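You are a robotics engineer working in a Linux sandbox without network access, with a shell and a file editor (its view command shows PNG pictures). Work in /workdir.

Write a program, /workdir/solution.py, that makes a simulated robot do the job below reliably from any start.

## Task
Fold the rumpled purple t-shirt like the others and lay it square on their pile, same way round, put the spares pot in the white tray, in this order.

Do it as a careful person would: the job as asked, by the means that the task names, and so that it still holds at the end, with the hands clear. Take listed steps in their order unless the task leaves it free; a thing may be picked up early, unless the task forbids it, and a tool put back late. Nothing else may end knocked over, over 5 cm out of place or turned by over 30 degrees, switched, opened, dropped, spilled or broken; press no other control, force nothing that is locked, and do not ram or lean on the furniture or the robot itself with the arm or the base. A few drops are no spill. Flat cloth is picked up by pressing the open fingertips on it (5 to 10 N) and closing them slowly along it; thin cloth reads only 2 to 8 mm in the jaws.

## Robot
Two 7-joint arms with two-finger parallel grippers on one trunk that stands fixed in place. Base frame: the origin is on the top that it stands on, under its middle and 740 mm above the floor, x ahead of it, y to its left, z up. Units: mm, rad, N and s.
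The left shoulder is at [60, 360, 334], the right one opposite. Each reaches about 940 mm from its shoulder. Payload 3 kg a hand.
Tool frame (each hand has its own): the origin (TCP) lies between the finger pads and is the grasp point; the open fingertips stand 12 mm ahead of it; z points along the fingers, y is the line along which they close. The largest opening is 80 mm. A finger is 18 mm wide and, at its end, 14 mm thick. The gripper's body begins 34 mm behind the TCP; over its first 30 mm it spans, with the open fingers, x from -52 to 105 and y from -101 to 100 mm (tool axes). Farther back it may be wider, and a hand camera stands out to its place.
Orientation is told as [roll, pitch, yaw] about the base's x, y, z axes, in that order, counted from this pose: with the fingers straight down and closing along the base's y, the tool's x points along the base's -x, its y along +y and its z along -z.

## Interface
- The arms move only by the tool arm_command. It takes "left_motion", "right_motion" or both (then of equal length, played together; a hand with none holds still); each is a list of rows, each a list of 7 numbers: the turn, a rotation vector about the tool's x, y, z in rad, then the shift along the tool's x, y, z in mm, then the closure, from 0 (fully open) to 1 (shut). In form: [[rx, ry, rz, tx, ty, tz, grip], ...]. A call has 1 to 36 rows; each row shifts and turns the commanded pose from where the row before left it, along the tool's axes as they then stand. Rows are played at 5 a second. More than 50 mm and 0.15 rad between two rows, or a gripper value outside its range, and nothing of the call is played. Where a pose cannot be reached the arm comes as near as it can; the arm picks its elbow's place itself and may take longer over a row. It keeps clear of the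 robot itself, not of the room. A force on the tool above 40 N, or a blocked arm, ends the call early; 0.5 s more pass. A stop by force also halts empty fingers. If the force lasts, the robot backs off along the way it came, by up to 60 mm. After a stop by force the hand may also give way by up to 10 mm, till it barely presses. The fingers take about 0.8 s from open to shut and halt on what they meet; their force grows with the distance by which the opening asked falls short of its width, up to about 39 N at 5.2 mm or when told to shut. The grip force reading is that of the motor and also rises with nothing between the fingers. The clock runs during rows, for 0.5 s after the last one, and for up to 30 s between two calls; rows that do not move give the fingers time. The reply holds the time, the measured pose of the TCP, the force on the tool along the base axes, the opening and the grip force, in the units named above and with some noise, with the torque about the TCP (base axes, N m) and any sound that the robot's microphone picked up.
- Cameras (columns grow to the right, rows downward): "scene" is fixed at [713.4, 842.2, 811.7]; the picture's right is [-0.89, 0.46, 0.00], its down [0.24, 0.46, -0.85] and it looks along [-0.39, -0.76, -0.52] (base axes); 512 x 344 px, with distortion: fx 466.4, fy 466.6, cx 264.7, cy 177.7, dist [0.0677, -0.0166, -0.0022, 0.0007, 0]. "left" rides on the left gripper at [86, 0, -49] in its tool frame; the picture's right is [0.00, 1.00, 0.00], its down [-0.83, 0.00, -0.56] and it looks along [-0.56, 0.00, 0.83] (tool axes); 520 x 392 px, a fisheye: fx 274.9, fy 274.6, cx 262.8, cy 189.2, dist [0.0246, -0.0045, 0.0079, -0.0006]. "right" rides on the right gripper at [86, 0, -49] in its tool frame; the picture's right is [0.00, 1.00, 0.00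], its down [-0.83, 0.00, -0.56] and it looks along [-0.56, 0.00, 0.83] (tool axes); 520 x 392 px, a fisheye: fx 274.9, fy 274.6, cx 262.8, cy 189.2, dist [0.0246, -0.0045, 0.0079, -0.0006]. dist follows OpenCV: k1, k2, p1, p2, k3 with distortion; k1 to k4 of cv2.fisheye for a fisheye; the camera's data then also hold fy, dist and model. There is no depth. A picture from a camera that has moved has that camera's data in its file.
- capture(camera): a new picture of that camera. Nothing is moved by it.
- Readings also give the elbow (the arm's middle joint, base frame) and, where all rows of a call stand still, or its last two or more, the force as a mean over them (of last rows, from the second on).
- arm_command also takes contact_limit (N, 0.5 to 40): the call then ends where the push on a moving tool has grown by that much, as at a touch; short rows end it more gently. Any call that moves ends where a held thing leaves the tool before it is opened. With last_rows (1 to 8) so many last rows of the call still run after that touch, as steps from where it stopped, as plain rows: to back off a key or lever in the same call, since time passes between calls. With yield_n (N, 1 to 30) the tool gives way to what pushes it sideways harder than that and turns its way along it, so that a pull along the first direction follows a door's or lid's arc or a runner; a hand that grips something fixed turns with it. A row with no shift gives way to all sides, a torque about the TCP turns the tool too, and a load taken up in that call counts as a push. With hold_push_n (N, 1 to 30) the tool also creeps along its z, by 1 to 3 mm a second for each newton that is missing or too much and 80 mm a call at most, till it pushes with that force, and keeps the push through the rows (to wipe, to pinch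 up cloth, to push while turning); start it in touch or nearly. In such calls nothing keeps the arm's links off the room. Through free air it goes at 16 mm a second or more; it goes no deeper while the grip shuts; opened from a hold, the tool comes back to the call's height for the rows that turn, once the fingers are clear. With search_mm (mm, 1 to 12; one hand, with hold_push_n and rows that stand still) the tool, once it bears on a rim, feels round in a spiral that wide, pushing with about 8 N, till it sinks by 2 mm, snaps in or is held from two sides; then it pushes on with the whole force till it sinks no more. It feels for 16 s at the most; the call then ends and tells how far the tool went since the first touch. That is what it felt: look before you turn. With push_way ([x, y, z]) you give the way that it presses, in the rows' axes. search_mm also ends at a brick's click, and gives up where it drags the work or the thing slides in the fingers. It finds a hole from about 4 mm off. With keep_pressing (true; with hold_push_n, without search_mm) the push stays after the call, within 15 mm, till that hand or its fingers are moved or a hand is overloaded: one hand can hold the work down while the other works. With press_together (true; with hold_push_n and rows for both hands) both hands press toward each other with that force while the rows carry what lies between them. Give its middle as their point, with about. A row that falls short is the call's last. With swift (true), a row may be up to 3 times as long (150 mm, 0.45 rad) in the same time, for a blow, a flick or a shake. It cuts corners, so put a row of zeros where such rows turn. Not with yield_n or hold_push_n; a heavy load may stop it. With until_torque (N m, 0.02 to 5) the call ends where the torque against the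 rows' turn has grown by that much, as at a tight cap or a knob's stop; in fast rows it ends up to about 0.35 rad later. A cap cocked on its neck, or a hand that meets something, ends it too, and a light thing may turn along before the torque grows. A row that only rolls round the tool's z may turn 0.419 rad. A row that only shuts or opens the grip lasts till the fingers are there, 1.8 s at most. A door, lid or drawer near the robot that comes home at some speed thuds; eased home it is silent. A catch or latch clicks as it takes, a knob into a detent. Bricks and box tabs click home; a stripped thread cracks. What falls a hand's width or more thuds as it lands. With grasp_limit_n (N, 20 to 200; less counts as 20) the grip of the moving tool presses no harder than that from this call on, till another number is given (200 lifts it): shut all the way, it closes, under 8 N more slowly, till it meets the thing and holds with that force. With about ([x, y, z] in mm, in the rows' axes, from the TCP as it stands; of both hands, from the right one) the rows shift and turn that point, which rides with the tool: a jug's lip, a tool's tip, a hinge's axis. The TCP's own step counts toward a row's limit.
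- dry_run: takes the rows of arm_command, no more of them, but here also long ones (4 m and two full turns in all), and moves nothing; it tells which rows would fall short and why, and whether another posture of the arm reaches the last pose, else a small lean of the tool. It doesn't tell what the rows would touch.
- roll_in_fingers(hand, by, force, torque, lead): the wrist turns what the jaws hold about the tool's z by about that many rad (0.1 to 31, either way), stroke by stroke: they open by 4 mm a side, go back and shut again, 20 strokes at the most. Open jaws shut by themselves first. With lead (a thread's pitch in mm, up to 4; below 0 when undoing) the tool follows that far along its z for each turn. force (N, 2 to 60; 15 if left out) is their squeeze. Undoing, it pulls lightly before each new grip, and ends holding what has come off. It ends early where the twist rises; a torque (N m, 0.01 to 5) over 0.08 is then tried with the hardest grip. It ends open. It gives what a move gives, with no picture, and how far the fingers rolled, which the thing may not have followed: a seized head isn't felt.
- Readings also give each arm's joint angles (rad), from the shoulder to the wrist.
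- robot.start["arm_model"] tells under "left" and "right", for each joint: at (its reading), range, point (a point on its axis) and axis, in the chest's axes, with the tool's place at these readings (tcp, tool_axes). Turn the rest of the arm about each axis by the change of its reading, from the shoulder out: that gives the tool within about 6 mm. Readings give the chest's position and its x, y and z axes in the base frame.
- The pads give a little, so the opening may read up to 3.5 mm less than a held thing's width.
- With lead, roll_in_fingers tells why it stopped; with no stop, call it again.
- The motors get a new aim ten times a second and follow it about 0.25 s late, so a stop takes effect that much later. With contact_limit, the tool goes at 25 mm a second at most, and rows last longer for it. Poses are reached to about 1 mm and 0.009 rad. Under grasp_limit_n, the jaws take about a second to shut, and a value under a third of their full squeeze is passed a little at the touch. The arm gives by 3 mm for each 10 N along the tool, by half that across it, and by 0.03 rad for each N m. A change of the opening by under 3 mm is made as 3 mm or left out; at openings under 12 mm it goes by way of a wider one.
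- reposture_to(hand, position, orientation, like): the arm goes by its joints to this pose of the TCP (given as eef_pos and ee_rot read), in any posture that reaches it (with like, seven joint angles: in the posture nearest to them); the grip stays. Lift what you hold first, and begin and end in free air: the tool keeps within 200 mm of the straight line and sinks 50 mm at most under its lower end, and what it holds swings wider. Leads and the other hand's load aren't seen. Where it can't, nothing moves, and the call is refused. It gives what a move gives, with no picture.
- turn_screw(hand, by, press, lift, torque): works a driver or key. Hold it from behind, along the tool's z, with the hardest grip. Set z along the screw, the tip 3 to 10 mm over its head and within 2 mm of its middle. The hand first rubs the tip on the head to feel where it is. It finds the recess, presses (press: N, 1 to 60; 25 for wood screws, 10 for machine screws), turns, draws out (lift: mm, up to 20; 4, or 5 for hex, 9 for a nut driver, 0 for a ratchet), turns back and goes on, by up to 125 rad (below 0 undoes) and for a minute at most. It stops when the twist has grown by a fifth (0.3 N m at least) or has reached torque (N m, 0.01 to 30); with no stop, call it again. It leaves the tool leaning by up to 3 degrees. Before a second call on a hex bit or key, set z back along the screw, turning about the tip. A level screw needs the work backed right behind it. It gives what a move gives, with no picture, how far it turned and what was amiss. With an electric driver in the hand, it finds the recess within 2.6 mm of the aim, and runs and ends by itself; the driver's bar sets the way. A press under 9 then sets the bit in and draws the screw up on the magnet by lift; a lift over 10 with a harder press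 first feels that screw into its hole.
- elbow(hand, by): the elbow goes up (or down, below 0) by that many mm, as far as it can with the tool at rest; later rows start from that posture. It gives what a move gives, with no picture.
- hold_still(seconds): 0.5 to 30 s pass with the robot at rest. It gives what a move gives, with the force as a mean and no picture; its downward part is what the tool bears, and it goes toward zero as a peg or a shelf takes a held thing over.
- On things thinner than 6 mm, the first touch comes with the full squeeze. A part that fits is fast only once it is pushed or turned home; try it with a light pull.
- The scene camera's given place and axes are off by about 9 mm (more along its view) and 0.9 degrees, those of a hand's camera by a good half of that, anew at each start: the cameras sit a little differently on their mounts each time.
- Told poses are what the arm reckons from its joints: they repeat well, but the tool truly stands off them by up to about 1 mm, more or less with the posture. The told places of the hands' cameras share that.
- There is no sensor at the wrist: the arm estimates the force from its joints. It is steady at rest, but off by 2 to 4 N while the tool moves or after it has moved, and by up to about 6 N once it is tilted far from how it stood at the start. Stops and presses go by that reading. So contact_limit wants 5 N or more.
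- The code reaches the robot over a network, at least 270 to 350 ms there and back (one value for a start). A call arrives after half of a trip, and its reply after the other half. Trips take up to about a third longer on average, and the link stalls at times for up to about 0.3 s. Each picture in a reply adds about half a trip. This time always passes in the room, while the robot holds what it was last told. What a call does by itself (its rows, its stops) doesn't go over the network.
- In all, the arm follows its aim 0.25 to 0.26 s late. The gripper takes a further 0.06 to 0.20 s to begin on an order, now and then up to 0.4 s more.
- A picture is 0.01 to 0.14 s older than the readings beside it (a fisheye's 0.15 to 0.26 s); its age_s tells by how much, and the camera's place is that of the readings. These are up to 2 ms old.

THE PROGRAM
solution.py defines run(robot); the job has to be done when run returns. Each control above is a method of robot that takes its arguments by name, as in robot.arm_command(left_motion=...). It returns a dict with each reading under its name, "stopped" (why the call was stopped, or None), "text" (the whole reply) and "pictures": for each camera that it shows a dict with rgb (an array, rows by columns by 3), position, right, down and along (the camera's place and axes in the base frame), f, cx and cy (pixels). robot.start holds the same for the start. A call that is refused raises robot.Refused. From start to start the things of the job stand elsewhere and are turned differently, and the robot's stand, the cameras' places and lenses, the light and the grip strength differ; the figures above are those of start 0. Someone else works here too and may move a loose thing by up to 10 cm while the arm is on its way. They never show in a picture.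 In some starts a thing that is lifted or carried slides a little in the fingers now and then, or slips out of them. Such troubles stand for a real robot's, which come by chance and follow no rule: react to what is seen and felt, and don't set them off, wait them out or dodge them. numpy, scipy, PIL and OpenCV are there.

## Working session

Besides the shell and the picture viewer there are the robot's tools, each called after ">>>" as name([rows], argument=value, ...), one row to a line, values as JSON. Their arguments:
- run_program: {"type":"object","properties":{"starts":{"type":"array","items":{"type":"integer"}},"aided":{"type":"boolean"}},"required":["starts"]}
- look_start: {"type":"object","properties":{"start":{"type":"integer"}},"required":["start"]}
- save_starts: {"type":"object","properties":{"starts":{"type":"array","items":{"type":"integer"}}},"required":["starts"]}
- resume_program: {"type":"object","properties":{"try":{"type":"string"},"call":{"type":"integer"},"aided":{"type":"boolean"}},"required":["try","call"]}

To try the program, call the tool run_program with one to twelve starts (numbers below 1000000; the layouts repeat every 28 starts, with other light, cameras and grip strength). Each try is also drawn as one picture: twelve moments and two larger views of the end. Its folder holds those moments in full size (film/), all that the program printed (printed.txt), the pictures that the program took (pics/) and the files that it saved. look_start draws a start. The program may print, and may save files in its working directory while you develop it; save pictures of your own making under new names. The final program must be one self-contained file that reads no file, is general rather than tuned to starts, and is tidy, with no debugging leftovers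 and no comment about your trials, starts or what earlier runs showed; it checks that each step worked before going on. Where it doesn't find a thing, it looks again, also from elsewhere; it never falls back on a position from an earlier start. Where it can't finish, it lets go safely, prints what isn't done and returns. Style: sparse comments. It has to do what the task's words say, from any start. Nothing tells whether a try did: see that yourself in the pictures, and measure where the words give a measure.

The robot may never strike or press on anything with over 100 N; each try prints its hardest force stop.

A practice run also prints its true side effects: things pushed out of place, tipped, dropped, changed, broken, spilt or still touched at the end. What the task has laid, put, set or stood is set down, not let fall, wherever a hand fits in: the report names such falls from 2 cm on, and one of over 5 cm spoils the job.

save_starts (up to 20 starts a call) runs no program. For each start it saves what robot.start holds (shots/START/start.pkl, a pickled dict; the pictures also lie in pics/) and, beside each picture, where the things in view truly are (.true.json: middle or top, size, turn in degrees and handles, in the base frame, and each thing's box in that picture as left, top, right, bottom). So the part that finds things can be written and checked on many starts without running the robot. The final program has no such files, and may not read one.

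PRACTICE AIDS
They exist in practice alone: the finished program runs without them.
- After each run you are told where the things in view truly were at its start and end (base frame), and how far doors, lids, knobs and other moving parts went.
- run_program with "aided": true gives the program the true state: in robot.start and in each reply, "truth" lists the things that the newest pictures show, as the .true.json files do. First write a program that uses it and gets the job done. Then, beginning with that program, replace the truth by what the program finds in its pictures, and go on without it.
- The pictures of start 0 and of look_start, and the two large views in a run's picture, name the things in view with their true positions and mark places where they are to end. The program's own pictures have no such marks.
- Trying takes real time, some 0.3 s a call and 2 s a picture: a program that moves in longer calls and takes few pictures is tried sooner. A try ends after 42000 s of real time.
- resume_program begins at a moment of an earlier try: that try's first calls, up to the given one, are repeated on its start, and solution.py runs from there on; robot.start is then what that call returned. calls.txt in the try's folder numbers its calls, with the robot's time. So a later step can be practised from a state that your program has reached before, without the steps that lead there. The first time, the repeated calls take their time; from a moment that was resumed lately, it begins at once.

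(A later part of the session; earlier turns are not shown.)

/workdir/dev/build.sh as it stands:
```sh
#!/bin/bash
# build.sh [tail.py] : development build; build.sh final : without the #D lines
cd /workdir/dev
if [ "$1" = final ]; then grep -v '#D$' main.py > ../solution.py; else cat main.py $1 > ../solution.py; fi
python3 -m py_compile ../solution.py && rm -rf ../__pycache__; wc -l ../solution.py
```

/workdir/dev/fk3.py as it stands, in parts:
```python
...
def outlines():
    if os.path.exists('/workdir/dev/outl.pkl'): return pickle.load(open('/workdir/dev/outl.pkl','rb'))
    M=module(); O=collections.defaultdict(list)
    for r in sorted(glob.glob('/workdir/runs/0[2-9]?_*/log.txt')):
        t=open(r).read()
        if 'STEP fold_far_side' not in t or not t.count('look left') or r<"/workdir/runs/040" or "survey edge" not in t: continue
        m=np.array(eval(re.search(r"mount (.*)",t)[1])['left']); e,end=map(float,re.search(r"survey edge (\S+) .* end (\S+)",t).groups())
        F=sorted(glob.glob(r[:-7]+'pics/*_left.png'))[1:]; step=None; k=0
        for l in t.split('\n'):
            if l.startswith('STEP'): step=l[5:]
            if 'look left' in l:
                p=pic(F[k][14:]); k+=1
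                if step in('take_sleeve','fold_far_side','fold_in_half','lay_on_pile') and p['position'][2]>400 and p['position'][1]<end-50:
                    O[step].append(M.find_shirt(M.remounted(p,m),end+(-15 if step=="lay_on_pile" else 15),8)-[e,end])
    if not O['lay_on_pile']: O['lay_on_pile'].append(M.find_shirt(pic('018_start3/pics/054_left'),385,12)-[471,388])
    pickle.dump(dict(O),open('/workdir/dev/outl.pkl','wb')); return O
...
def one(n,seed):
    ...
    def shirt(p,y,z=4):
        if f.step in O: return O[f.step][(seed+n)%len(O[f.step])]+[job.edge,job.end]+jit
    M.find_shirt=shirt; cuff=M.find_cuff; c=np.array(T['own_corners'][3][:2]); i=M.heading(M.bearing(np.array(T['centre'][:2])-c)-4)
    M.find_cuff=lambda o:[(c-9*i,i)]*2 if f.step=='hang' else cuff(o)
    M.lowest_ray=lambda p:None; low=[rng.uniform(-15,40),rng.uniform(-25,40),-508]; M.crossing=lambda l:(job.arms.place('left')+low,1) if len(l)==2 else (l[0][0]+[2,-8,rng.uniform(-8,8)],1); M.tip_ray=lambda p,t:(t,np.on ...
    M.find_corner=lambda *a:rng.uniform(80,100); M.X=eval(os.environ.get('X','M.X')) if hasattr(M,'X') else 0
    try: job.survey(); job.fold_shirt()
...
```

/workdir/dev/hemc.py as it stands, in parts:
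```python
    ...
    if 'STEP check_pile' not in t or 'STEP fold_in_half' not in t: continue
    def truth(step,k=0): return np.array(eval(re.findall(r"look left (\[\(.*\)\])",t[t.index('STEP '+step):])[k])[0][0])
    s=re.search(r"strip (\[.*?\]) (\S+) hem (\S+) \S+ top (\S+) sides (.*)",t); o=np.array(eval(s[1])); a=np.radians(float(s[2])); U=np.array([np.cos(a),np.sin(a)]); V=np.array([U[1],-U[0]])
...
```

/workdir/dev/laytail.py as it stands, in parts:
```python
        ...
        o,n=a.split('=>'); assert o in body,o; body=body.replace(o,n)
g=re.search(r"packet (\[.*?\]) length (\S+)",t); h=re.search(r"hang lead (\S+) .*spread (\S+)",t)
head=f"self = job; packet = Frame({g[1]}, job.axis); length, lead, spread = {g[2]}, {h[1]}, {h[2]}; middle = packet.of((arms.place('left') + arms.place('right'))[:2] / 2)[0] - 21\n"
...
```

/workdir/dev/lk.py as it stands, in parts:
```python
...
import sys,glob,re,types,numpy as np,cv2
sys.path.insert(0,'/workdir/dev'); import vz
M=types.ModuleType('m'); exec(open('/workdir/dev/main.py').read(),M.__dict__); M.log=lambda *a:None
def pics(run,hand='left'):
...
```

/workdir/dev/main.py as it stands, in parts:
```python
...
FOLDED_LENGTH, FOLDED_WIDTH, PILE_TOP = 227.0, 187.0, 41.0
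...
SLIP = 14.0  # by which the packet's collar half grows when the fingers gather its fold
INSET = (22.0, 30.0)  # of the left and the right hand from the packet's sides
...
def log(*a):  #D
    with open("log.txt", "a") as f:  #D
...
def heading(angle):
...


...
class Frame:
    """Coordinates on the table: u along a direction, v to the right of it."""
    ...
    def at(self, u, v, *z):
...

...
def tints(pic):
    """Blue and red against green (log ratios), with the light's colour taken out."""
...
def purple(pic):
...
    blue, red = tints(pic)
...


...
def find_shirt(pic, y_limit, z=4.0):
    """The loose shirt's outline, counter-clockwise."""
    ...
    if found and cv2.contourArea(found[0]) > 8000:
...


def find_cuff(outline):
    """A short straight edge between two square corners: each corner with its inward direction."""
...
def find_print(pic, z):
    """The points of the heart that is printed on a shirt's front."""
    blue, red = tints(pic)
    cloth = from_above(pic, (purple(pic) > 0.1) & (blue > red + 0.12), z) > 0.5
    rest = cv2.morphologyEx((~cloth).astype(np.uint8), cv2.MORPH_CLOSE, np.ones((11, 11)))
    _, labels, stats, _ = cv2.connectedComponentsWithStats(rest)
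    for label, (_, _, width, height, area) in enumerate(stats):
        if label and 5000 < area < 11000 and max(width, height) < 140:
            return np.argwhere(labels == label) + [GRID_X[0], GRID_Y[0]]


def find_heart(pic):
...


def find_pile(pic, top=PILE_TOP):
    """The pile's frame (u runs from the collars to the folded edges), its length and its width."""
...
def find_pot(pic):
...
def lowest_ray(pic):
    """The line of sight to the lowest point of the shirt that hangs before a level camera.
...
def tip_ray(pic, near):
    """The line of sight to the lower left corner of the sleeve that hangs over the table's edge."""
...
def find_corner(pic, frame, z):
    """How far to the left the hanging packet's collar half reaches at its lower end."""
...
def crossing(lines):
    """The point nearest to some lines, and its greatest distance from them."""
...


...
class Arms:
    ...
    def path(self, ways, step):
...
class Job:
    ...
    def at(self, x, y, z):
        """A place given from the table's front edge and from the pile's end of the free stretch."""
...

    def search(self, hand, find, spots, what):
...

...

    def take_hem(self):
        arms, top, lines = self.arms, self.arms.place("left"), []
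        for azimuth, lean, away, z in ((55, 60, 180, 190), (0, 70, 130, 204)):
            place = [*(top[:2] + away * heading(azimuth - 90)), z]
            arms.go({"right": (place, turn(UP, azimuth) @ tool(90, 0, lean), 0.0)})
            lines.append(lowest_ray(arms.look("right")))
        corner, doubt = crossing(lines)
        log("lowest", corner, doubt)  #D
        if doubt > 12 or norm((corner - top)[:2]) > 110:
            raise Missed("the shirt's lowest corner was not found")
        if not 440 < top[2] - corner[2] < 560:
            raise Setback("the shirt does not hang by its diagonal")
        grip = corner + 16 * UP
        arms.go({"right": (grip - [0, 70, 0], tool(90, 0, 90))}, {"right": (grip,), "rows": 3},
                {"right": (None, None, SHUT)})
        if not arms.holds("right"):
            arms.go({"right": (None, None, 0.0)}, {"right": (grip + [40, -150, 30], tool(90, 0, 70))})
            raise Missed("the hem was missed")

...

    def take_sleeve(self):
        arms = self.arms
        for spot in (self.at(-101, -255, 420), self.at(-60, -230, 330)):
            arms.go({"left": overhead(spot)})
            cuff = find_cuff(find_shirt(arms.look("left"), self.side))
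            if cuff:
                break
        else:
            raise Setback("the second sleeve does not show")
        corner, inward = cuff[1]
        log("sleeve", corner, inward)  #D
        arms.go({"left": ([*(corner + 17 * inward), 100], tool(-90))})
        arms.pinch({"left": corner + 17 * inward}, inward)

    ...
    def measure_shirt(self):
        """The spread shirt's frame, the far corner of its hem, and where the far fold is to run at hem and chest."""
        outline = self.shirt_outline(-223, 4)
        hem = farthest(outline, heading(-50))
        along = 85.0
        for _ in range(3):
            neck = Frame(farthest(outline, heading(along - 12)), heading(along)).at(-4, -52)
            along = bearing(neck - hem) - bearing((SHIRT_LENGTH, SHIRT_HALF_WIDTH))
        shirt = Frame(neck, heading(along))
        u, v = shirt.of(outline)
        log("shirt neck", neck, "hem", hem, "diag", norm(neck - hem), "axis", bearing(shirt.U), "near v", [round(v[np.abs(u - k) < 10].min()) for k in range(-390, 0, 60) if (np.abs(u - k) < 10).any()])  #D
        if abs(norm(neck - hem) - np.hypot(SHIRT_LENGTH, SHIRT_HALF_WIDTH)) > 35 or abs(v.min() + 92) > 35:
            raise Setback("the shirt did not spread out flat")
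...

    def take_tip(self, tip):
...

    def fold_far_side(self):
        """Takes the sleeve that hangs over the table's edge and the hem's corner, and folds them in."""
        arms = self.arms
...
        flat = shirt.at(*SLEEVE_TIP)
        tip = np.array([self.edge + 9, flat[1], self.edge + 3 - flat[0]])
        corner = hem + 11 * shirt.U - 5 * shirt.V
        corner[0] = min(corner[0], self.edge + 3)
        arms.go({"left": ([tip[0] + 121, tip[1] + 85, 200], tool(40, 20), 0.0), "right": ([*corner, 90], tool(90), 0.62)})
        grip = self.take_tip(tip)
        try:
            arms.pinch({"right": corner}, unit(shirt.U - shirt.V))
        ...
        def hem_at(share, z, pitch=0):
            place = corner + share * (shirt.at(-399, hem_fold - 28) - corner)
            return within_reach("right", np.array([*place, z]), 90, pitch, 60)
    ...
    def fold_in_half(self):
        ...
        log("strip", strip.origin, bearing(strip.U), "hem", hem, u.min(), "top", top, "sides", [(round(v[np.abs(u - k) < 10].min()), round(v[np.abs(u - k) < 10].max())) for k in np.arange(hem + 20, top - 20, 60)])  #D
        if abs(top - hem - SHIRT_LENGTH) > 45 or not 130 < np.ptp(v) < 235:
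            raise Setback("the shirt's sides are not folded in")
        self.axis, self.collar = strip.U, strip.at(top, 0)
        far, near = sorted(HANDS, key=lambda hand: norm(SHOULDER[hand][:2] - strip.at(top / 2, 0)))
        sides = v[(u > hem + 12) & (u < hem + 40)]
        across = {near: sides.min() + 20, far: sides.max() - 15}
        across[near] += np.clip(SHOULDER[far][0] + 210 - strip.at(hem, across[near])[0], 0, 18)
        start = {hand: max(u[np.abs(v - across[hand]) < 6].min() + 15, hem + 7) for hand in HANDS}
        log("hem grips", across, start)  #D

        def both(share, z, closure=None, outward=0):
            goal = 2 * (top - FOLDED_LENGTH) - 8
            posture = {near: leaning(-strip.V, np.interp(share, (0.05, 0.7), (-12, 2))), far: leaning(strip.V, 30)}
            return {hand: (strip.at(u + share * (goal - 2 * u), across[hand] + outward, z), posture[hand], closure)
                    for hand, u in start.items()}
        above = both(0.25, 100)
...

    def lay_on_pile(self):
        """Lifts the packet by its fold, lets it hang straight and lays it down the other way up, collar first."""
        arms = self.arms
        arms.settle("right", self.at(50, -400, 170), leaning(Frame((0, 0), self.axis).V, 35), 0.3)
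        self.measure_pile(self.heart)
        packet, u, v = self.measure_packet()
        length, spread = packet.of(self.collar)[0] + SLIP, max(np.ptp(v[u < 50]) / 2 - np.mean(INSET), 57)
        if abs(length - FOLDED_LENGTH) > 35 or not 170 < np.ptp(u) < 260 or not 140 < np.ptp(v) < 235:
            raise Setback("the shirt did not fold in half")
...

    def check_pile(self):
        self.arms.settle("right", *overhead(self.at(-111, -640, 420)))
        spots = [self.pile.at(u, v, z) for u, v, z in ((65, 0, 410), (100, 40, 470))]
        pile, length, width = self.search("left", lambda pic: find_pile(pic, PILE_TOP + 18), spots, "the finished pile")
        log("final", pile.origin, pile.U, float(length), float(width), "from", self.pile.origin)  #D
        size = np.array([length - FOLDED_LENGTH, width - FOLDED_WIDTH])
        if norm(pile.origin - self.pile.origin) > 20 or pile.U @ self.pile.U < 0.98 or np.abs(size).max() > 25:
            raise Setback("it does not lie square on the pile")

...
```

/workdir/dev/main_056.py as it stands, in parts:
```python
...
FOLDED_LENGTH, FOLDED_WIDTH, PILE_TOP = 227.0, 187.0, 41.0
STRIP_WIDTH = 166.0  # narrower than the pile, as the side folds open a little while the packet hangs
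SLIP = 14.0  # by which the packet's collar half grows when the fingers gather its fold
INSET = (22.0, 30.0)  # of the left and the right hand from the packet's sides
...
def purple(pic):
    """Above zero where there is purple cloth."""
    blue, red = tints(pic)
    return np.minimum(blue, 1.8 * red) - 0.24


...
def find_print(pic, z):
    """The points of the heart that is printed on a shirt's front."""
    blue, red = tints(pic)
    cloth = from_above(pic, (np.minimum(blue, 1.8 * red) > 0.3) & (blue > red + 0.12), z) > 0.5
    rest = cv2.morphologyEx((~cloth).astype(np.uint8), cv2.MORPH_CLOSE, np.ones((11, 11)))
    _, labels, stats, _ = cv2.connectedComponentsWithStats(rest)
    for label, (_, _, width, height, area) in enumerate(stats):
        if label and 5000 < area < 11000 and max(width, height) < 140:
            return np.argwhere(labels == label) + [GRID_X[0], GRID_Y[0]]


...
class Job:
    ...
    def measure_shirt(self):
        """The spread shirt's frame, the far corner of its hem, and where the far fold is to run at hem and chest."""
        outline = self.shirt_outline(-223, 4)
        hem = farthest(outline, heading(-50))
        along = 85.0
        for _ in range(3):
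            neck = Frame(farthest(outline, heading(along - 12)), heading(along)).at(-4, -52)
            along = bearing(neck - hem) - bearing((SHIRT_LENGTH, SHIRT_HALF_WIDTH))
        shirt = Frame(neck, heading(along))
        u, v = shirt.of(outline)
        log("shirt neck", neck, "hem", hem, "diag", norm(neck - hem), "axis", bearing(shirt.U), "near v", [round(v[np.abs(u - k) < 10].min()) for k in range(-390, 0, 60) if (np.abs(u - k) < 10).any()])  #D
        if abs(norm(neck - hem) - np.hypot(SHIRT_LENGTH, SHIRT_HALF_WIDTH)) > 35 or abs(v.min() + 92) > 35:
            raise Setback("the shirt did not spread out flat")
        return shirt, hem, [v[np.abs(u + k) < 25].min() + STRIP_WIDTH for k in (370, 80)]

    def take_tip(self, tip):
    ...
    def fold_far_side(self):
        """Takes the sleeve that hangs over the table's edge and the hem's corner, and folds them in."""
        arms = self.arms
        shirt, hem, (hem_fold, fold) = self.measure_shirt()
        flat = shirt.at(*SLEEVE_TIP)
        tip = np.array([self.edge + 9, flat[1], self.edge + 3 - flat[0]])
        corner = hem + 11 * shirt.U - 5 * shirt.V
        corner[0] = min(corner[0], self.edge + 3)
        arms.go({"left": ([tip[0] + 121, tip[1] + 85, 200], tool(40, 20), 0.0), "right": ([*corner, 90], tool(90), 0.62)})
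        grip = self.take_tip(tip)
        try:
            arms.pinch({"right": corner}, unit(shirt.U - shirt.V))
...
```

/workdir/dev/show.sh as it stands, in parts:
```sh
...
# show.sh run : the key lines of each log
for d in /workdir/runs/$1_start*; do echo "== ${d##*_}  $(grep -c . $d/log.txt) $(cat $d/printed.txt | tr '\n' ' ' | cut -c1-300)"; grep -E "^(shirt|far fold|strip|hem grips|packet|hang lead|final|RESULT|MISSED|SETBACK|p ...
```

View /tmp/m.png

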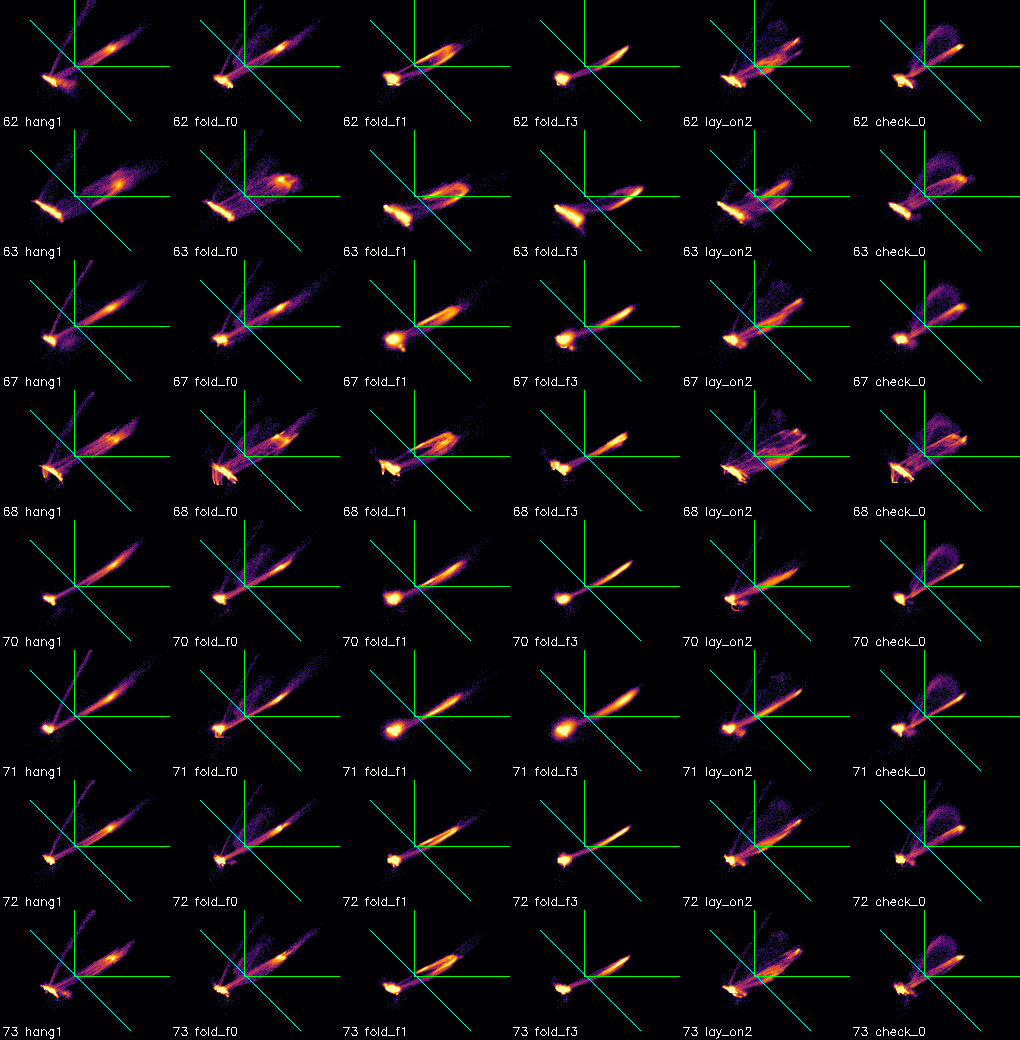

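```bash
cd /workdir/dev; cp main.py main_056.py; python3 - <<'EOF'
s=open('main.py').read()
def rep(o,n,c=1):
    global s
    assert s.count(o)==c,(s.count(o),o); s=s.replace(o,n)
rep('''    """Above zero where there is purple cloth."""
    blue, red = tints(pic)
    return np.minimum(blue, 1.8 * red) - 0.24
''','''    """Above zero where there is purple cloth, in warm light or in cool shade."""
    blue, red = tints(pic)
    return np.minimum(blue - 0.18, 0.65 * blue + red - 0.26)
''')
rep("(np.minimum(blue, 1.8 * red) > 0.3) & (blue > red + 0.12)","(purple(pic) > 0.1) & (blue > red + 0.12)")
rep('''        return shirt, hem, [v[np.abs(u + k) < 25].min() + STRIP_WIDTH for k in (370, 80)]
''','''        hem_fold, fold = (min(v[np.abs(u + k) < 25].min() + STRIP_WIDTH, 82) for k in (370, 80))
        return shirt, hem, hem_fold - TAPER, fold
''')
rep("shirt, hem, (hem_fold, fold) = self.measure_shirt()","shirt, hem, hem_fold, fold = self.measure_shirt()")
rep("STRIP_WIDTH = 166.0  # narrower than the pile, as the side folds open a little while the packet hangs\n",
    "STRIP_WIDTH = 162.0  # narrower than the pile, as the side folds open a little while the packet hangs\nTAPER = 14.0  # by which the strip is narrower at the hem, so that this stays hidden under the chest\n")
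open('main.py','w').write(s)
EOF
cat > /tmp/c.py <<'EOF'
import sys,types; sys.path.insert(0,'/workdir/dev')
from lk import *
O=types.ModuleType('o'); exec(open('/workdir/dev/main_056.py').read(),O.__dict__); O.log=lambda *a:None
def d(a,b): return 'xx' if a is None and b is None else 'OLD-NONE' if a is None else 'NEW-NONE' if b is None else '%.1f'%np.linalg.norm(np.array(a)-np.array(b))
for s in (62,63,67,68,70,71,72,73):
    g=pics('056_start%d'%s); r=pics('056_start%d'%s,'right'); side=88 if s in(63,70) else 388; out=[]
    for st,k in ((None,0),(None,1),(None,2),(None,3),(None,4),('lay_on_pile',0)): out.append(d(O.find_heart(g(st,k)),M.find_heart(g(st,k))))
    out.append('| cuff')
    for st,k in (('hang',0),('hang',1),('take_sleeve',0)):
        c=[X.find_cuff(X.find_shirt(g(st,k),side)) for X in (O,M)]; out.append(d(*[x and x[0][0] for x in c]))
    out.append('| pile'); out+=[str([(round(p[1]),round(p[2])) if p else None for p in (O.find_pile(g(st,k),z),M.find_pile(g(st,k),z))]) for st,k,z in ((None,4,41),('check_pile',0,59))]
    out.append('| pot'); out+=[d(O.find_pot(r(st,k)),M.find_pot(r(st,k))) for st,k in ((None,0),(None,1),(None,2),(None,3))]
    out.append('| low'); out+=['%.3f'%np.linalg.norm(O.lowest_ray(r('take_hem',k))[1]-M.lowest_ray(r('take_hem',k))[1]) for k in (0,1)]
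    t=open('/workdir/runs/056_start%d/log.txt'%s).read(); tip=np.array(eval(re.search(r"\ntip (\[.*?\])",t)[1])); T=eval(re.findall(r"look left (\[\(.*\)\])",t[t.index('STEP fold_far_side'):])[1])[0][0][3]
    p,e=M.crossing([M.tip_ray(g('fold_far_side',k),tip) for k in (1,2,3)]); out.append('| tip %s %.1f'%((p-T).round().tolist(),e))
    m=re.search(r"survey edge \S+ pile (\[.*?\]) (\[.*?\])",t); pile=M.Frame(eval(m[1]),eval(m[2])); L=float(re.search(r"length (\S+)",t)[1]); h=M.Frame(pile.at(122,255),M.heading(5))
    out.append('| corner %s'%[round(X.find_corner(g('lay_on_pile',2),h,41+L+35-190)) for X in (O,M)])
    print(s,*out)
EOF
python3 /tmp/c.py; python3 lk.py 056_start63:hang:1 056_start63:fold_far_side:1 056_start63:fold_far_side:3 056_start68:lay_on_pile:2 056_start71:lay_on_pile:2 056_start67:lay_on_pile:2
```

```text
62 0.2 0.1 0.4 0.2 0.4 0.2 | cuff 0.1 0.8 0.4 | pile [(218, 180), (218, 181)] [(226, 218), (228, 220)] | pot 0.0 0.0 0.0 0.0 | low 0.005 0.000 | tip [-0.0, -2.0, -2.0] 2.3 | corner [97, 97]
63 0.3 0.3 0.5 0.4 0.4 0.4 | cuff 0.5 117.3 0.7 | pile [(217, 180), (218, 180)] [(224, 185), (226, 186)] | pot 0.0 0.0 0.0 0.0 | low 0.000 0.000 | tip [2.0, 0.0, 3.0] 2.0 | corner [87, 88]
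67 0.3 0.2 0.4 0.3 0.3 0.2 | cuff 0.5 0.5 0.4 | pile [(216, 179), (217, 180)] [(225, 209), (226, 209)] | pot 0.0 0.0 0.0 0.0 | low 0.000 0.000 | tip [0.0, 1.0, 2.0] 1.2 | corner [82, 85]
68 0.8 1.2 0.9 0.3 0.8 0.8 | cuff 0.6 0.5 0.8 | pile [(221, 182), (223, 183)] [(227, 196), (229, 198)] | pot 0.0 0.0 0.0 0.0 | low 0.000 0.000 | tip [2.0, 2.0, 2.0] 1.8 | corner [50, 78]
70 0.0 0.4 0.2 0.2 0.2 0.2 | cuff 0.5 0.5 0.4 | pile [(223, 184), (223, 184)] [(229, 214), (230, 214)] | pot 0.0 0.0 0.0 0.0 | low 0.002 0.003 | tip [1.0, 7.0, 6.0] 0.8 | corner [96, 97]
71 0.6 0.3 0.2 0.2 0.2 0.1 | cuff 0.6 1.0 0.5 | pile [(218, 180), (218, 181)] [(225, 192), (225, 193)] | pot 0.0 0.0 0.0 0.0 | low 0.000 0.002 | tip [1.0, -1.0, -0.0] 1.0 | corner [70, 70]
72 0.1 0.1 0.3 0.3 0.4 0.4 | cuff 0.5 1.0 0.4 | pile [(218, 180), (218, 180)] [(220, 202), (222, 203)] | pot 0.0 0.0 0.0 0.0 | low 0.004 0.000 | tip [-0.0, -3.0, -3.0] 1.6 | corner [89, 90]
73 0.5 0.1 0.3 0.4 0.3 0.3 | cuff 0.7 0.4 0.4 | pile [(218, 181), (219, 181)] [(229, 197), (230, 199)] | pot 0.0 0.0 0.0 0.0 | low 0.005 0.000 | tip [1.0, 4.0, 5.0] 1.2 | corner [100, 99]
```

View /tmp/m.png

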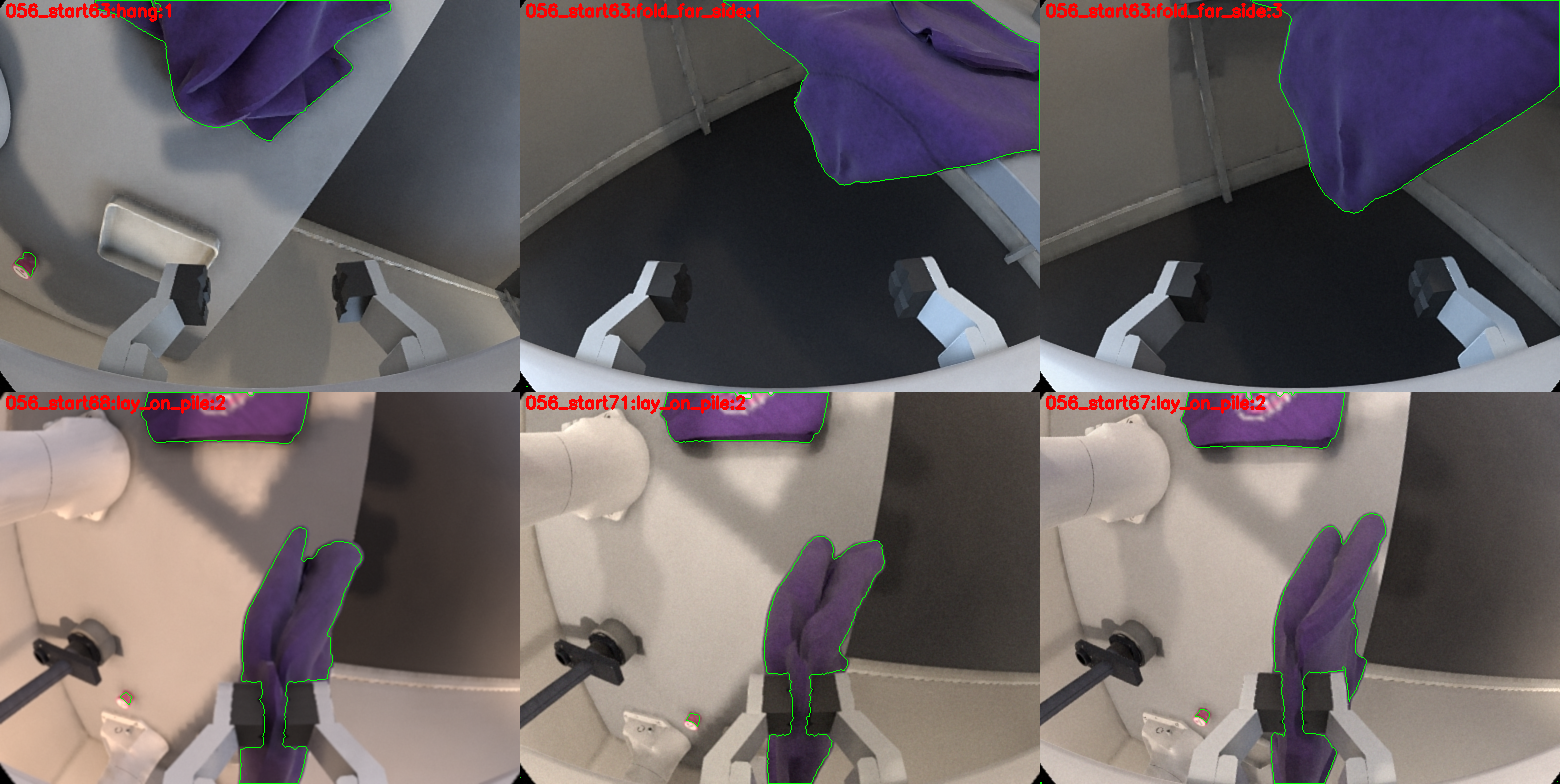

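```bash
cd /workdir/dev; python3 - <<'EOF'
s=open('fk3.py').read()
s=s.replace("        if f.step in O: return O[f.step][(seed+n)%len(O[f.step])]+[job.edge,job.end]+jit\n","""        if f.step in O:
            o=O[f.step][(seed+n)%len(O[f.step])]+[job.edge,job.end]+jit
            if f.step=='fold_in_half': o[:,0]=o[:,0].min()+(o[:,0]-o[:,0].min())*float(os.environ.get('SQ',0.9))
            return o
""")
open('fk3.py','w').write(s)
EOF
for q in 0.9 0.82; do SQ=$q python3 fk3.py 2>&1 | grep -E "fold_in_half|SETBACK" | cut -c1-260; done; ./build.sh
```

```text
A fold_in_half l:table:cam=-2(s2 c45) arms:box-J=18(s2 c45)
B fold_in_half arms:W-B=12(s22 c46) r:table:cam=-2(s22 c45)
A fold_in_half l:table:cam=-3(s25 c45) arms:box-J=6(s2 c45)
B fold_in_half arms:W-B=-2(s22 c46) r:table:cam=-3(s14 c45)
1077 ../solution.py
```

```bash
cd /workdir/dev; cat > fk7.py <<'EOF'
"""Clearances in fold_in_half against the hands' spacing."""
import fk3,sys,os,re
from fk3 import *
def job(n,seed):
    got={}; orig=fk3.module
    def module():
        M=orig(); P=M.Arms.pinch
        def pinch(s,spots,*a,**k):
            if len(spots)==2 and not got: got.update(spots)
            return P(s,spots,*a,**k)
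        M.Arms.pinch=pinch; return M
    fk3.module=module; B,w=one(n,seed); fk3.module=orig
    x=sorted(p[0] for p in got.values())
    return 'AB'[B],round(x[1]-x[0]),round(x[0]),round(got['left'][1]),n,' '.join('%s=%.0f(c%d)'%(v[1],v[0],v[2]) for (st,k),v in w.items() if st=='fold_in_half' and v[0]<(5 if 'table' in k or 'pile' in k or ':j' in k else 70 if 'arms' in k else 20))
if __name__=='__main__':
    from multiprocessing import Pool
    for r in sorted(Pool(2).starmap(job,[(n,s) for n in (0,2,3,9,13,17,25,4,7,14,19,22,24) for s in (0,1)])): print(*r)
EOF
SQ=0.9 python3 fk7.py; grep -h "hem grips" ../runs/05[56]*/log.txt | sed -e 's/np.float64//g' -e 's/\(\.[0-9]\)[0-9]*/\1/g' | cut -c1-60 | head -20
```

```text
A 103 270 -35 13 l:table:cam=-3(c45) arms:box-J=15(c45)
A 105 270 -32 3 l:table:cam=-2(c45) arms:box-J=17(c46)
A 106 270 -35 2 l:table:cam=-2(c45) arms:box-J=18(c45)
A 108 270 -28 17 l:table:cam=-1(c45) arms:box-J=20(c45)
A 108 271 -44 0 l:table:cam=-1(c45) arms:box-J=20(c46)
A 110 270 -36 3 l:table:cam=0(c45) arms:box-J=21(c45)
A 110 271 -57 25 l:table:cam=-0(c45) arms:box-J=21(c45)
A 114 270 -32 25 l:table:cam=2(c45) arms:box-J=25(c45)
A 115 273 -26 9 l:table:cam=5(c45) arms:box-J=26(c45)
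A 116 270 -46 2 l:table:cam=4(c45) arms:box-J=27(c45)
A 117 271 -41 17 l:table:cam=5(c45) arms:box-J=28(c45)
A 117 272 -50 9 arms:box-J=28(c45)
A 117 277 -55 0 arms:box-J=28(c45)
A 117 281 -47 13 arms:box-J=28(c45)
B 106 270 -338 22 arms:W-B=15(c46) r:table:cam=-2(c45)
B 108 271 -339 24 arms:W-B=17(c46) r:table:cam=-1(c45)
B 111 270 -328 14 arms:W-B=20(c46) r:table:cam=1(c45)
B 112 271 -330 7 arms:W-B=16(c46) r:table:cam=1(c45)
B 113 270 -337 14 arms:W-B=20(c46) r:table:cam=2(c45)
B 113 272 -323 4 arms:W-B=21(c46) r:table:cam=3(c45)
B 113 276 -325 19 arms:W-B=17(c46)
B 114 270 -338 22 arms:W-B=21(c46) r:table:cam=3(c45)
B 117 279 -338 4 arms:W-B=28(c46)
B 117 280 -336 24 arms:W-B=28(c46)
B 122 271 -339 19 arms:W-B=27(c46)
B 122 272 -331 7 arms:W-B=27(c46)
hem grips {'right': (-64.9), 'left': (68.5)} {'left': (-38.3
hem grips {'right': (-65.0), 'left': (73.3)} {'left': (-38.3
hem grips {'left': (-58.6), 'right': (65.9)} {'left': (-39.2
hem grips {'right': (-59.1), 'left': (71.7)} {'left': (-30.4
hem grips {'right': (-66.8), 'left': (71.4)} {'left': (-27.9
hem grips {'right': (-56.0), 'left': (65.2)} {'left': (-36.7
hem grips {'right': (-62.1), 'left': (71.9)} {'left': (-31.9
hem grips {'right': (-60.9), 'left': (70.6)} {'left': (-35.8
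hem grips {'left': (-57.3), 'right': (73.5)} {'left': (-32.9
hem grips {'right': (-63.5), 'left': (72.3)} {'left': (-37.0
hem grips {'left': (-55.9), 'right': (67.5)} {'left': (-37.1
hem grips {'right': (-69.1), 'left': (73.4)} {'left': (-33.0
hem grips {'left': (-59.6), 'right': (70.3)} {'left': (-36.0
hem grips {'right': (-64.0), 'left': (72.7)} {'left': (-30.1
hem grips {'right': (-62.7), 'left': (64.9)} {'left': (-30.7
hem grips {'left': (-61.9), 'right': (72.2)} {'left': (-34.6
hem grips {'right': (-63.2), 'left': (73.2)} {'left': (-33.7
hem grips {'right': (-70.4), 'left': (75.5)} {'left': (-33.7
hem grips {'right': (-56.6), 'left': (70.2)} {'left': (-43.7
```

```bash
cd /workdir/dev; python3 - <<'EOF'
s=open('main.py').read()
def rep(o,n,c=1):
    global s
    assert s.count(o)==c,(s.count(o),o); s=s.replace(o,n)
rep("TAPER = 14.0","TAPER = 9.0")
rep("shirt.at(-399, hem_fold - 28)","shirt.at(-399, 2 * hem_fold - 100)")
rep('''        start = {hand: max(u[np.abs(v - across''','''        across[far] += np.clip(across[near] + 130 - across[far], 0, 7)
        start = {hand: max(u[np.abs(v - across''')
open('main.py','w').write(s)
EOF
SQ=0.93 python3 fk3.py 2>&1 | cut -c1-200; ./build.sh
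```

```text
A survey r:back=-26(s3 c1) r:side=8(s12 c2)
A lay_diagonal l:back=9(s3 c17)
A take_sleeve arms:B-J2=60(s1 c21)
A fold_far_side l:pile:cam=-1(s3 c37)
A fold_in_half arms:box-J=29(s2 c45)
A lay_on_pile arms:B-B=26(s25 c60)
B hang arms:B-S1=4(s24 c10)
B lay_diagonal arms:box-B=39(s22 c18)
B take_sleeve arms:h0-B=21(s22 c20)
B spread arms:B-B=47(s19 c22)
B fold_far_side l:pile:cam=-2(s4 c37)
B fold_in_half arms:W-B=22(s22 c46)
B lay_on_pile arms:B-B=32(s7 c60)
1078 ../solution.py
```

>>> run_program(starts=[62,67,70,72,74,76,78,79,80,81,82,83], aided=true)

```text
start 62: the program ran to its end; ended at 260 s after 113 calls; force stops 0; side effects: none; picture: runs/057_start62/film.png
truly, at the start (base frame, mm): purple t-shirt middle [197.0, 118.0, 22.0], its own corners (two of the hem, then the upper outer ends) [[252.0, 131.0, 3.0], [192.0, 114.0, 2.0], [178.0, 186.0, 1.0], [217.0, -3.0, 1.0]], the middle of its top edge [145.0, 93.0, 2.0], 22% lying open; spares pot middle [201.0, -173.0, 17.0], turned 126.0 degrees; order tray top [340.0, -311.0, 4.0], turned -65.0 degrees; white tray middle [340.0, -311.0, 11.0], turned -65.0 degrees
truly, at the end (base frame, mm): purple t-shirt middle [276.0, 484.0, 55.0], its own corners (two of the hem, then the upper outer ends) [[182.0, 437.0, 44.0], [201.0, 555.0, 52.0], [233.0, 421.0, 70.0], [218.0, 535.0, 58.0]], the middle of its top edge [160.0, 482.0, 42.0], 27% lying open; spares pot middle [342.0, -312.0, 21.0], turned 125.0 degrees; order tray top [340.0, -311.0, 4.0], turned -65.0 degrees; white tray middle [340.0, -311.0, 11.0], turned -65.0 degrees; folded purple t-shirt middle [275.0, 485.0, 31.0], turned 91.0 degrees; folded purple t-shirt middle [265.0, 481.0, 10.0], turned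 89.0 degrees

start 67: the program ran to its end; ended at 265 s after 113 calls; force stops 0; side effects: none; picture: runs/057_start67/film.png
truly, at the start (base frame, mm): purple t-shirt middle [235.0, 48.0, 22.0], its own corners (two of the hem, then the upper outer ends) [[290.0, 53.0, 3.0], [229.0, 44.0, 2.0], [225.0, 118.0, 1.0], [237.0, -75.0, 1.0]], the middle of its top edge [180.0, 31.0, 2.0], 22% lying open; spares pot middle [147.0, -187.0, 17.0], turned 108.0 degrees; order tray top [281.0, -291.0, 4.0], turned 59.0 degrees; white tray middle [281.0, -291.0, 11.0], turned 59.0 degrees
truly, at the end (base frame, mm): purple t-shirt middle [281.0, 490.0, 58.0], its own corners (two of the hem, then the upper outer ends) [[190.0, 462.0, 44.0], [187.0, 527.0, 56.0], [239.0, 429.0, 67.0], [236.0, 548.0, 61.0]], the middle of its top edge [176.0, 501.0, 44.0], 24% lying open; spares pot middle [272.0, -294.0, 21.0], turned 69.0 degrees; order tray top [281.0, -291.0, 4.0], turned 59.0 degrees; white tray middle [281.0, -291.0, 11.0], turned 59.0 degrees; folded purple t-shirt middle [276.0, 485.0, 31.0], turned 91.0 degrees; folded purple t-shirt middle [266.0, 481.0, 10.0], turned 89.0 degrees

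start 70: the program ran to its end; ended at 259 s after 113 calls; force stops 0; side effects: none; picture: runs/057_start70/film.png
truly, at the start (base frame, mm): purple t-shirt middle [300.0, -230.0, 22.0], its own corners (two of the hem, then the upper outer ends) [[355.0, -222.0, 3.0], [295.0, -234.0, 2.0], [286.0, -161.0, 1.0], [310.0, -352.0, 2.0]], the middle of its top edge [246.0, -251.0, 2.0], 22% lying open; spares pot middle [153.0, -620.0, 17.0], turned 41.0 degrees; order tray top [336.0, -552.0, 4.0], turned 117.0 degrees; white tray middle [336.0, -552.0, 11.0], turned 117.0 degrees
truly, at the end (base frame, mm): purple t-shirt middle [283.0, 187.0, 55.0], its own corners (two of the hem, then the upper outer ends) [[187.0, 168.0, 46.0], [191.0, 226.0, 43.0], [240.0, 121.0, 62.0], [255.0, 258.0, 55.0]], the middle of its top edge [172.0, 190.0, 43.0], 24% lying open; spares pot middle [336.0, -553.0, 21.0], turned 41.0 degrees; order tray top [336.0, -552.0, 4.0], turned 117.0 degrees; white tray middle [336.0, -552.0, 11.0], turned 117.0 degrees; folded purple t-shirt middle [275.0, 185.0, 31.0], turned 91.0 degrees; folded purple t-shirt middle [265.0, 181.0, 10.0], turned 89.0 degrees

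start 72: the program ran to its end; ended at 281 s after 113 calls; force stops 0; side effects: none; picture: runs/057_start72/film.png
truly, at the start (base frame, mm): purple t-shirt middle [277.0, 143.0, 22.0], its own corners (two of the hem, then the upper outer ends) [[330.0, 159.0, 3.0], [272.0, 138.0, 2.0], [253.0, 209.0, 1.0], [304.0, 23.0, 2.0]], the middle of its top edge [226.0, 115.0, 2.0], 22% lying open; spares pot middle [86.0, -82.0, 17.0], turned -57.0 degrees; order tray top [394.0, -273.0, 4.0], turned 95.0 degrees; white tray middle [394.0, -273.0, 11.0], turned 95.0 degrees
truly, at the end (base frame, mm): purple t-shirt middle [277.0, 487.0, 56.0], its own corners (two of the hem, then the upper outer ends) [[198.0, 415.0, 59.0], [214.0, 549.0, 60.0], [234.0, 435.0, 70.0], [240.0, 546.0, 54.0]], the middle of its top edge [161.0, 482.0, 43.0], 27% lying open; spares pot middle [395.0, -279.0, 21.0], turned -68.0 degrees; order tray top [394.0, -273.0, 4.0], turned 95.0 degrees; white tray middle [394.0, -273.0, 11.0], turned 95.0 degrees; folded purple t-shirt middle [275.0, 485.0, 31.0], turned 91.0 degrees; folded purple t-shirt middle [265.0, 481.0, 10.0], turned 89.0 degrees

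start 74: the program ran to its end; ended at 282 s after 123 calls; force stops 0; side effects: none; picture: runs/057_start74/film.png
truly, at the start (base frame, mm): purple t-shirt middle [212.0, 24.0, 22.0], its own corners (two of the hem, then the upper outer ends) [[261.0, 51.0, 3.0], [209.0, 18.0, 2.0], [175.0, 83.0, 1.0], [265.0, -87.0, 1.0]], the middle of its top edge [169.0, -15.0, 2.0], 22% lying open; spares pot middle [118.0, -141.0, 17.0], turned 32.0 degrees; order tray top [335.0, -316.0, 4.0], turned 65.0 degrees; white tray middle [335.0, -316.0, 11.0], turned 65.0 degrees
truly, at the end (base frame, mm): purple t-shirt middle [273.0, 479.0, 56.0], its own corners (two of the hem, then the upper outer ends) [[191.0, 455.0, 52.0], [186.0, 520.0, 46.0], [229.0, 412.0, 70.0], [220.0, 546.0, 52.0]], the middle of its top edge [158.0, 464.0, 36.0], 26% lying open; spares pot middle [336.0, -320.0, 21.0], turned 11.0 degrees; order tray top [335.0, -316.0, 4.0], turned 65.0 degrees; white tray middle [335.0, -316.0, 11.0], turned 65.0 degrees; folded purple t-shirt middle [275.0, 485.0, 31.0], turned 91.0 degrees; folded purple t-shirt middle [265.0, 481.0, 10.0], turned 89.0 degrees
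Not done: folding the shirt on to the pile, because the finished pile was not found.

start 76: the program ran to its end; ended at 281 s after 123 calls; force stops 0; side effects: none; picture: runs/057_start76/film.png
truly, at the start (base frame, mm): purple t-shirt middle [286.0, 78.0, 22.0], its own corners (two of the hem, then the upper outer ends) [[340.0, 92.0, 3.0], [281.0, 73.0, 2.0], [265.0, 145.0, 1.0], [309.0, -43.0, 2.0]], the middle of its top edge [235.0, 52.0, 2.0], 22% lying open; spares pot middle [288.0, -369.0, 17.0], turned 28.0 degrees; order tray top [178.0, -149.0, 4.0], turned 20.0 degrees; white tray middle [178.0, -149.0, 11.0], turned 20.0 degrees
truly, at the end (base frame, mm): purple t-shirt middle [272.0, 486.0, 58.0], its own corners (two of the hem, then the upper outer ends) [[181.0, 424.0, 53.0], [171.0, 534.0, 47.0], [244.0, 432.0, 76.0], [218.0, 536.0, 67.0]], the middle of its top edge [168.0, 498.0, 48.0], 25% lying open; spares pot middle [178.0, -154.0, 21.0], turned 39.0 degrees; order tray top [178.0, -149.0, 4.0], turned 20.0 degrees; white tray middle [178.0, -149.0, 11.0], turned 20.0 degrees; folded purple t-shirt middle [275.0, 485.0, 31.0], turned 91.0 degrees; folded purple t-shirt middle [265.0, 481.0, 10.0], turned 89.0 degrees

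start 78: the program ran to its end; ended at 280 s after 113 calls; force stops 0; side effects: none; picture: runs/057_start78/film.png
truly, at the start (base frame, mm): purple t-shirt middle [266.0, -175.0, 22.0], its own corners (two of the hem, then the upper outer ends) [[321.0, -166.0, 3.0], [261.0, -179.0, 2.0], [251.0, -106.0, 1.0], [277.0, -297.0, 2.0]], the middle of its top edge [212.0, -196.0, 2.0], 22% lying open; spares pot middle [54.0, -631.0, 17.0], turned 17.0 degrees; order tray top [228.0, -585.0, 4.0], turned 71.0 degrees; white tray middle [228.0, -585.0, 11.0], turned 71.0 degrees
truly, at the end (base frame, mm): purple t-shirt middle [282.0, 187.0, 56.0], its own corners (two of the hem, then the upper outer ends) [[191.0, 139.0, 59.0], [206.0, 208.0, 61.0], [237.0, 134.0, 66.0], [241.0, 239.0, 63.0]], the middle of its top edge [181.0, 202.0, 44.0], 25% lying open; spares pot middle [224.0, -584.0, 21.0], turned 27.0 degrees; order tray top [228.0, -585.0, 4.0], turned 71.0 degrees; white tray middle [228.0, -585.0, 11.0], turned 71.0 degrees; folded purple t-shirt middle [275.0, 185.0, 31.0], turned 91.0 degrees; folded purple t-shirt middle [265.0, 181.0, 10.0], turned 89.0 degrees

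start 79: the program ran to its end; ended at 293 s after 127 calls; force stops 0; side effects: none; picture: runs/057_start79/film.png
truly, at the start (base frame, mm): purple t-shirt middle [216.0, 87.0, 22.0], its own corners (two of the hem, then the upper outer ends) [[269.0, 103.0, 3.0], [211.0, 82.0, 2.0], [192.0, 153.0, 1.0], [244.0, -33.0, 2.0]], the middle of its top edge [165.0, 59.0, 2.0], 22% lying open; spares pot middle [146.0, -230.0, 17.0], turned 54.0 degrees; order tray top [189.0, -124.0, 4.0], turned 172.0 degrees
truly, at the end (base frame, mm): purple t-shirt middle [272.0, 489.0, 55.0], its own corners (two of the hem, then the upper outer ends) [[189.0, 441.0, 43.0], [192.0, 540.0, 52.0], [213.0, 437.0, 70.0], [214.0, 546.0, 60.0]], the middle of its top edge [160.0, 491.0, 40.0], 26% lying open; spares pot middle [197.0, -127.0, 21.0], turned 1.0 degrees; order tray top [189.0, -124.0, 4.0], turned 172.0 degrees; white tray middle [189.0, -124.0, 11.0], turned 172.0 degrees; folded purple t-shirt middle [276.0, 485.0, 31.0], turned 91.0 degrees; folded purple t-shirt middle [266.0, 481.0, 10.0], turned 89.0 degrees

start 80: the program ran to its end; ended at 260 s after 113 calls; force stops 0; side effects: none; picture: runs/057_start80/film.png
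truly, at the start (base frame, mm): purple t-shirt middle [278.0, -185.0, 22.0], its own corners (two of the hem, then the upper outer ends) [[334.0, -183.0, 3.0], [272.0, -189.0, 2.0], [272.0, -115.0, 1.0], [274.0, -308.0, 2.0]], the middle of its top edge [222.0, -199.0, 2.0], 22% lying open; spares pot middle [211.0, -659.0, 17.0], turned 98.0 degrees; order tray top [289.0, -513.0, 4.0], turned 70.0 degrees; white tray middle [289.0, -513.0, 11.0], turned 70.0 degrees
truly, at the end (base frame, mm): purple t-shirt middle [275.0, 180.0, 56.0], its own corners (two of the hem, then the upper outer ends) [[195.0, 123.0, 47.0], [204.0, 226.0, 43.0], [216.0, 123.0, 63.0], [222.0, 219.0, 58.0]], the middle of its top edge [159.0, 187.0, 42.0], 26% lying open; spares pot middle [287.0, -513.0, 21.0], turned 99.0 degrees; order tray top [289.0, -513.0, 4.0], turned 70.0 degrees; white tray middle [289.0, -513.0, 11.0], turned 70.0 degrees; folded purple t-shirt middle [275.0, 185.0, 31.0], turned 91.0 degrees; folded purple t-shirt middle [265.0, 181.0, 10.0], turned 89.0 degrees

start 81: the program ran to its end; ended at 270 s after 113 calls; force stops 0; side effects: none; picture: runs/057_start81/film.png
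truly, at the start (base frame, mm): purple t-shirt middle [225.0, 71.0, 22.0], its own corners (two of the hem, then the upper outer ends) [[275.0, 96.0, 3.0], [221.0, 65.0, 2.0], [190.0, 132.0, 1.0], [272.0, -42.0, 2.0]], the middle of its top edge [180.0, 35.0, 2.0], 22% lying open; spares pot middle [48.0, -115.0, 17.0], turned -36.0 degrees; order tray top [289.0, -287.0, 4.0], turned 112.0 degrees; white tray middle [289.0, -287.0, 11.0], turned 112.0 degrees
truly, at the end (base frame, mm): purple t-shirt middle [280.0, 487.0, 56.0], its own corners (two of the hem, then the upper outer ends) [[188.0, 425.0, 45.0], [211.0, 523.0, 59.0], [240.0, 430.0, 64.0], [245.0, 530.0, 66.0]], the middle of its top edge [167.0, 497.0, 43.0], 27% lying open; spares pot middle [288.0, -290.0, 21.0], turned -36.0 degrees; order tray top [289.0, -287.0, 4.0], turned 112.0 degrees; white tray middle [289.0, -287.0, 11.0], turned 112.0 degrees; folded purple t-shirt middle [276.0, 485.0, 31.0], turned 92.0 degrees; folded purple t-shirt middle [266.0, 481.0, 10.0], turned 89.0 degrees

start 82: the program ran to its end; ended at 270 s after 119 calls; force stops 0; side effects: none; picture: runs/057_start82/film.png
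truly, at the start (base frame, mm): purple t-shirt middle [224.0, 30.0, 22.0], its own corners (two of the hem, then the upper outer ends) [[273.0, 56.0, 3.0], [220.0, 24.0, 2.0], [188.0, 91.0, 1.0], [273.0, -83.0, 2.0]], the middle of its top edge [179.0, -7.0, 2.0], 22% lying open; spares pot middle [143.0, -218.0, 17.0], turned -126.0 degrees; order tray top [268.0, -215.0, 4.0], turned -52.0 degrees; white tray middle [268.0, -215.0, 11.0], turned -52.0 degrees
truly, at the end (base frame, mm): purple t-shirt middle [272.0, 481.0, 55.0], its own corners (two of the hem, then the upper outer ends) [[196.0, 428.0, 44.0], [190.0, 538.0, 43.0], [253.0, 426.0, 69.0], [182.0, 505.0, 43.0]], the middle of its top edge [163.0, 506.0, 47.0], 26% lying open; spares pot middle [269.0, -219.0, 21.0], turned -166.0 degrees; order tray top [268.0, -216.0, 4.0], turned -52.0 degrees; white tray middle [268.0, -216.0, 11.0], turned -52.0 degrees; folded purple t-shirt middle [275.0, 485.0, 31.0], turned 91.0 degrees; folded purple t-shirt middle [265.0, 481.0, 10.0], turned 89.0 degrees

start 83: the program ran to its end; ended at 265 s after 119 calls; force stops 0; side effects: none; picture: runs/057_start83/film.png
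truly, at the start (base frame, mm): purple t-shirt middle [306.0, 72.0, 22.0], its own corners (two of the hem, then the upper outer ends) [[361.0, 72.0, 3.0], [300.0, 68.0, 2.0], [302.0, 142.0, 1.0], [297.0, -51.0, 2.0]], the middle of its top edge [249.0, 59.0, 2.0], 22% lying open; spares pot middle [245.0, -368.0, 17.0], turned -82.0 degrees; order tray top [205.0, -147.0, 4.0], turned 155.0 degrees; white tray middle [205.0, -147.0, 11.0], turned 155.0 degrees
truly, at the end (base frame, mm): purple t-shirt middle [271.0, 480.0, 54.0], its own corners (two of the hem, then the upper outer ends) [[196.0, 438.0, 43.0], [197.0, 539.0, 46.0], [214.0, 429.0, 69.0], [190.0, 512.0, 43.0]], the middle of its top edge [157.0, 472.0, 27.0], 28% lying open; spares pot middle [213.0, -150.0, 21.0], turned -80.0 degrees; order tray top [205.0, -147.0, 4.0], turned 155.0 degrees; white tray middle [205.0, -147.0, 11.0], turned 155.0 degrees; folded purple t-shirt middle [277.0, 485.0, 31.0], turned 92.0 degrees; folded purple t-shirt middle [267.0, 480.0, 10.0], turned 89.0 degrees
```

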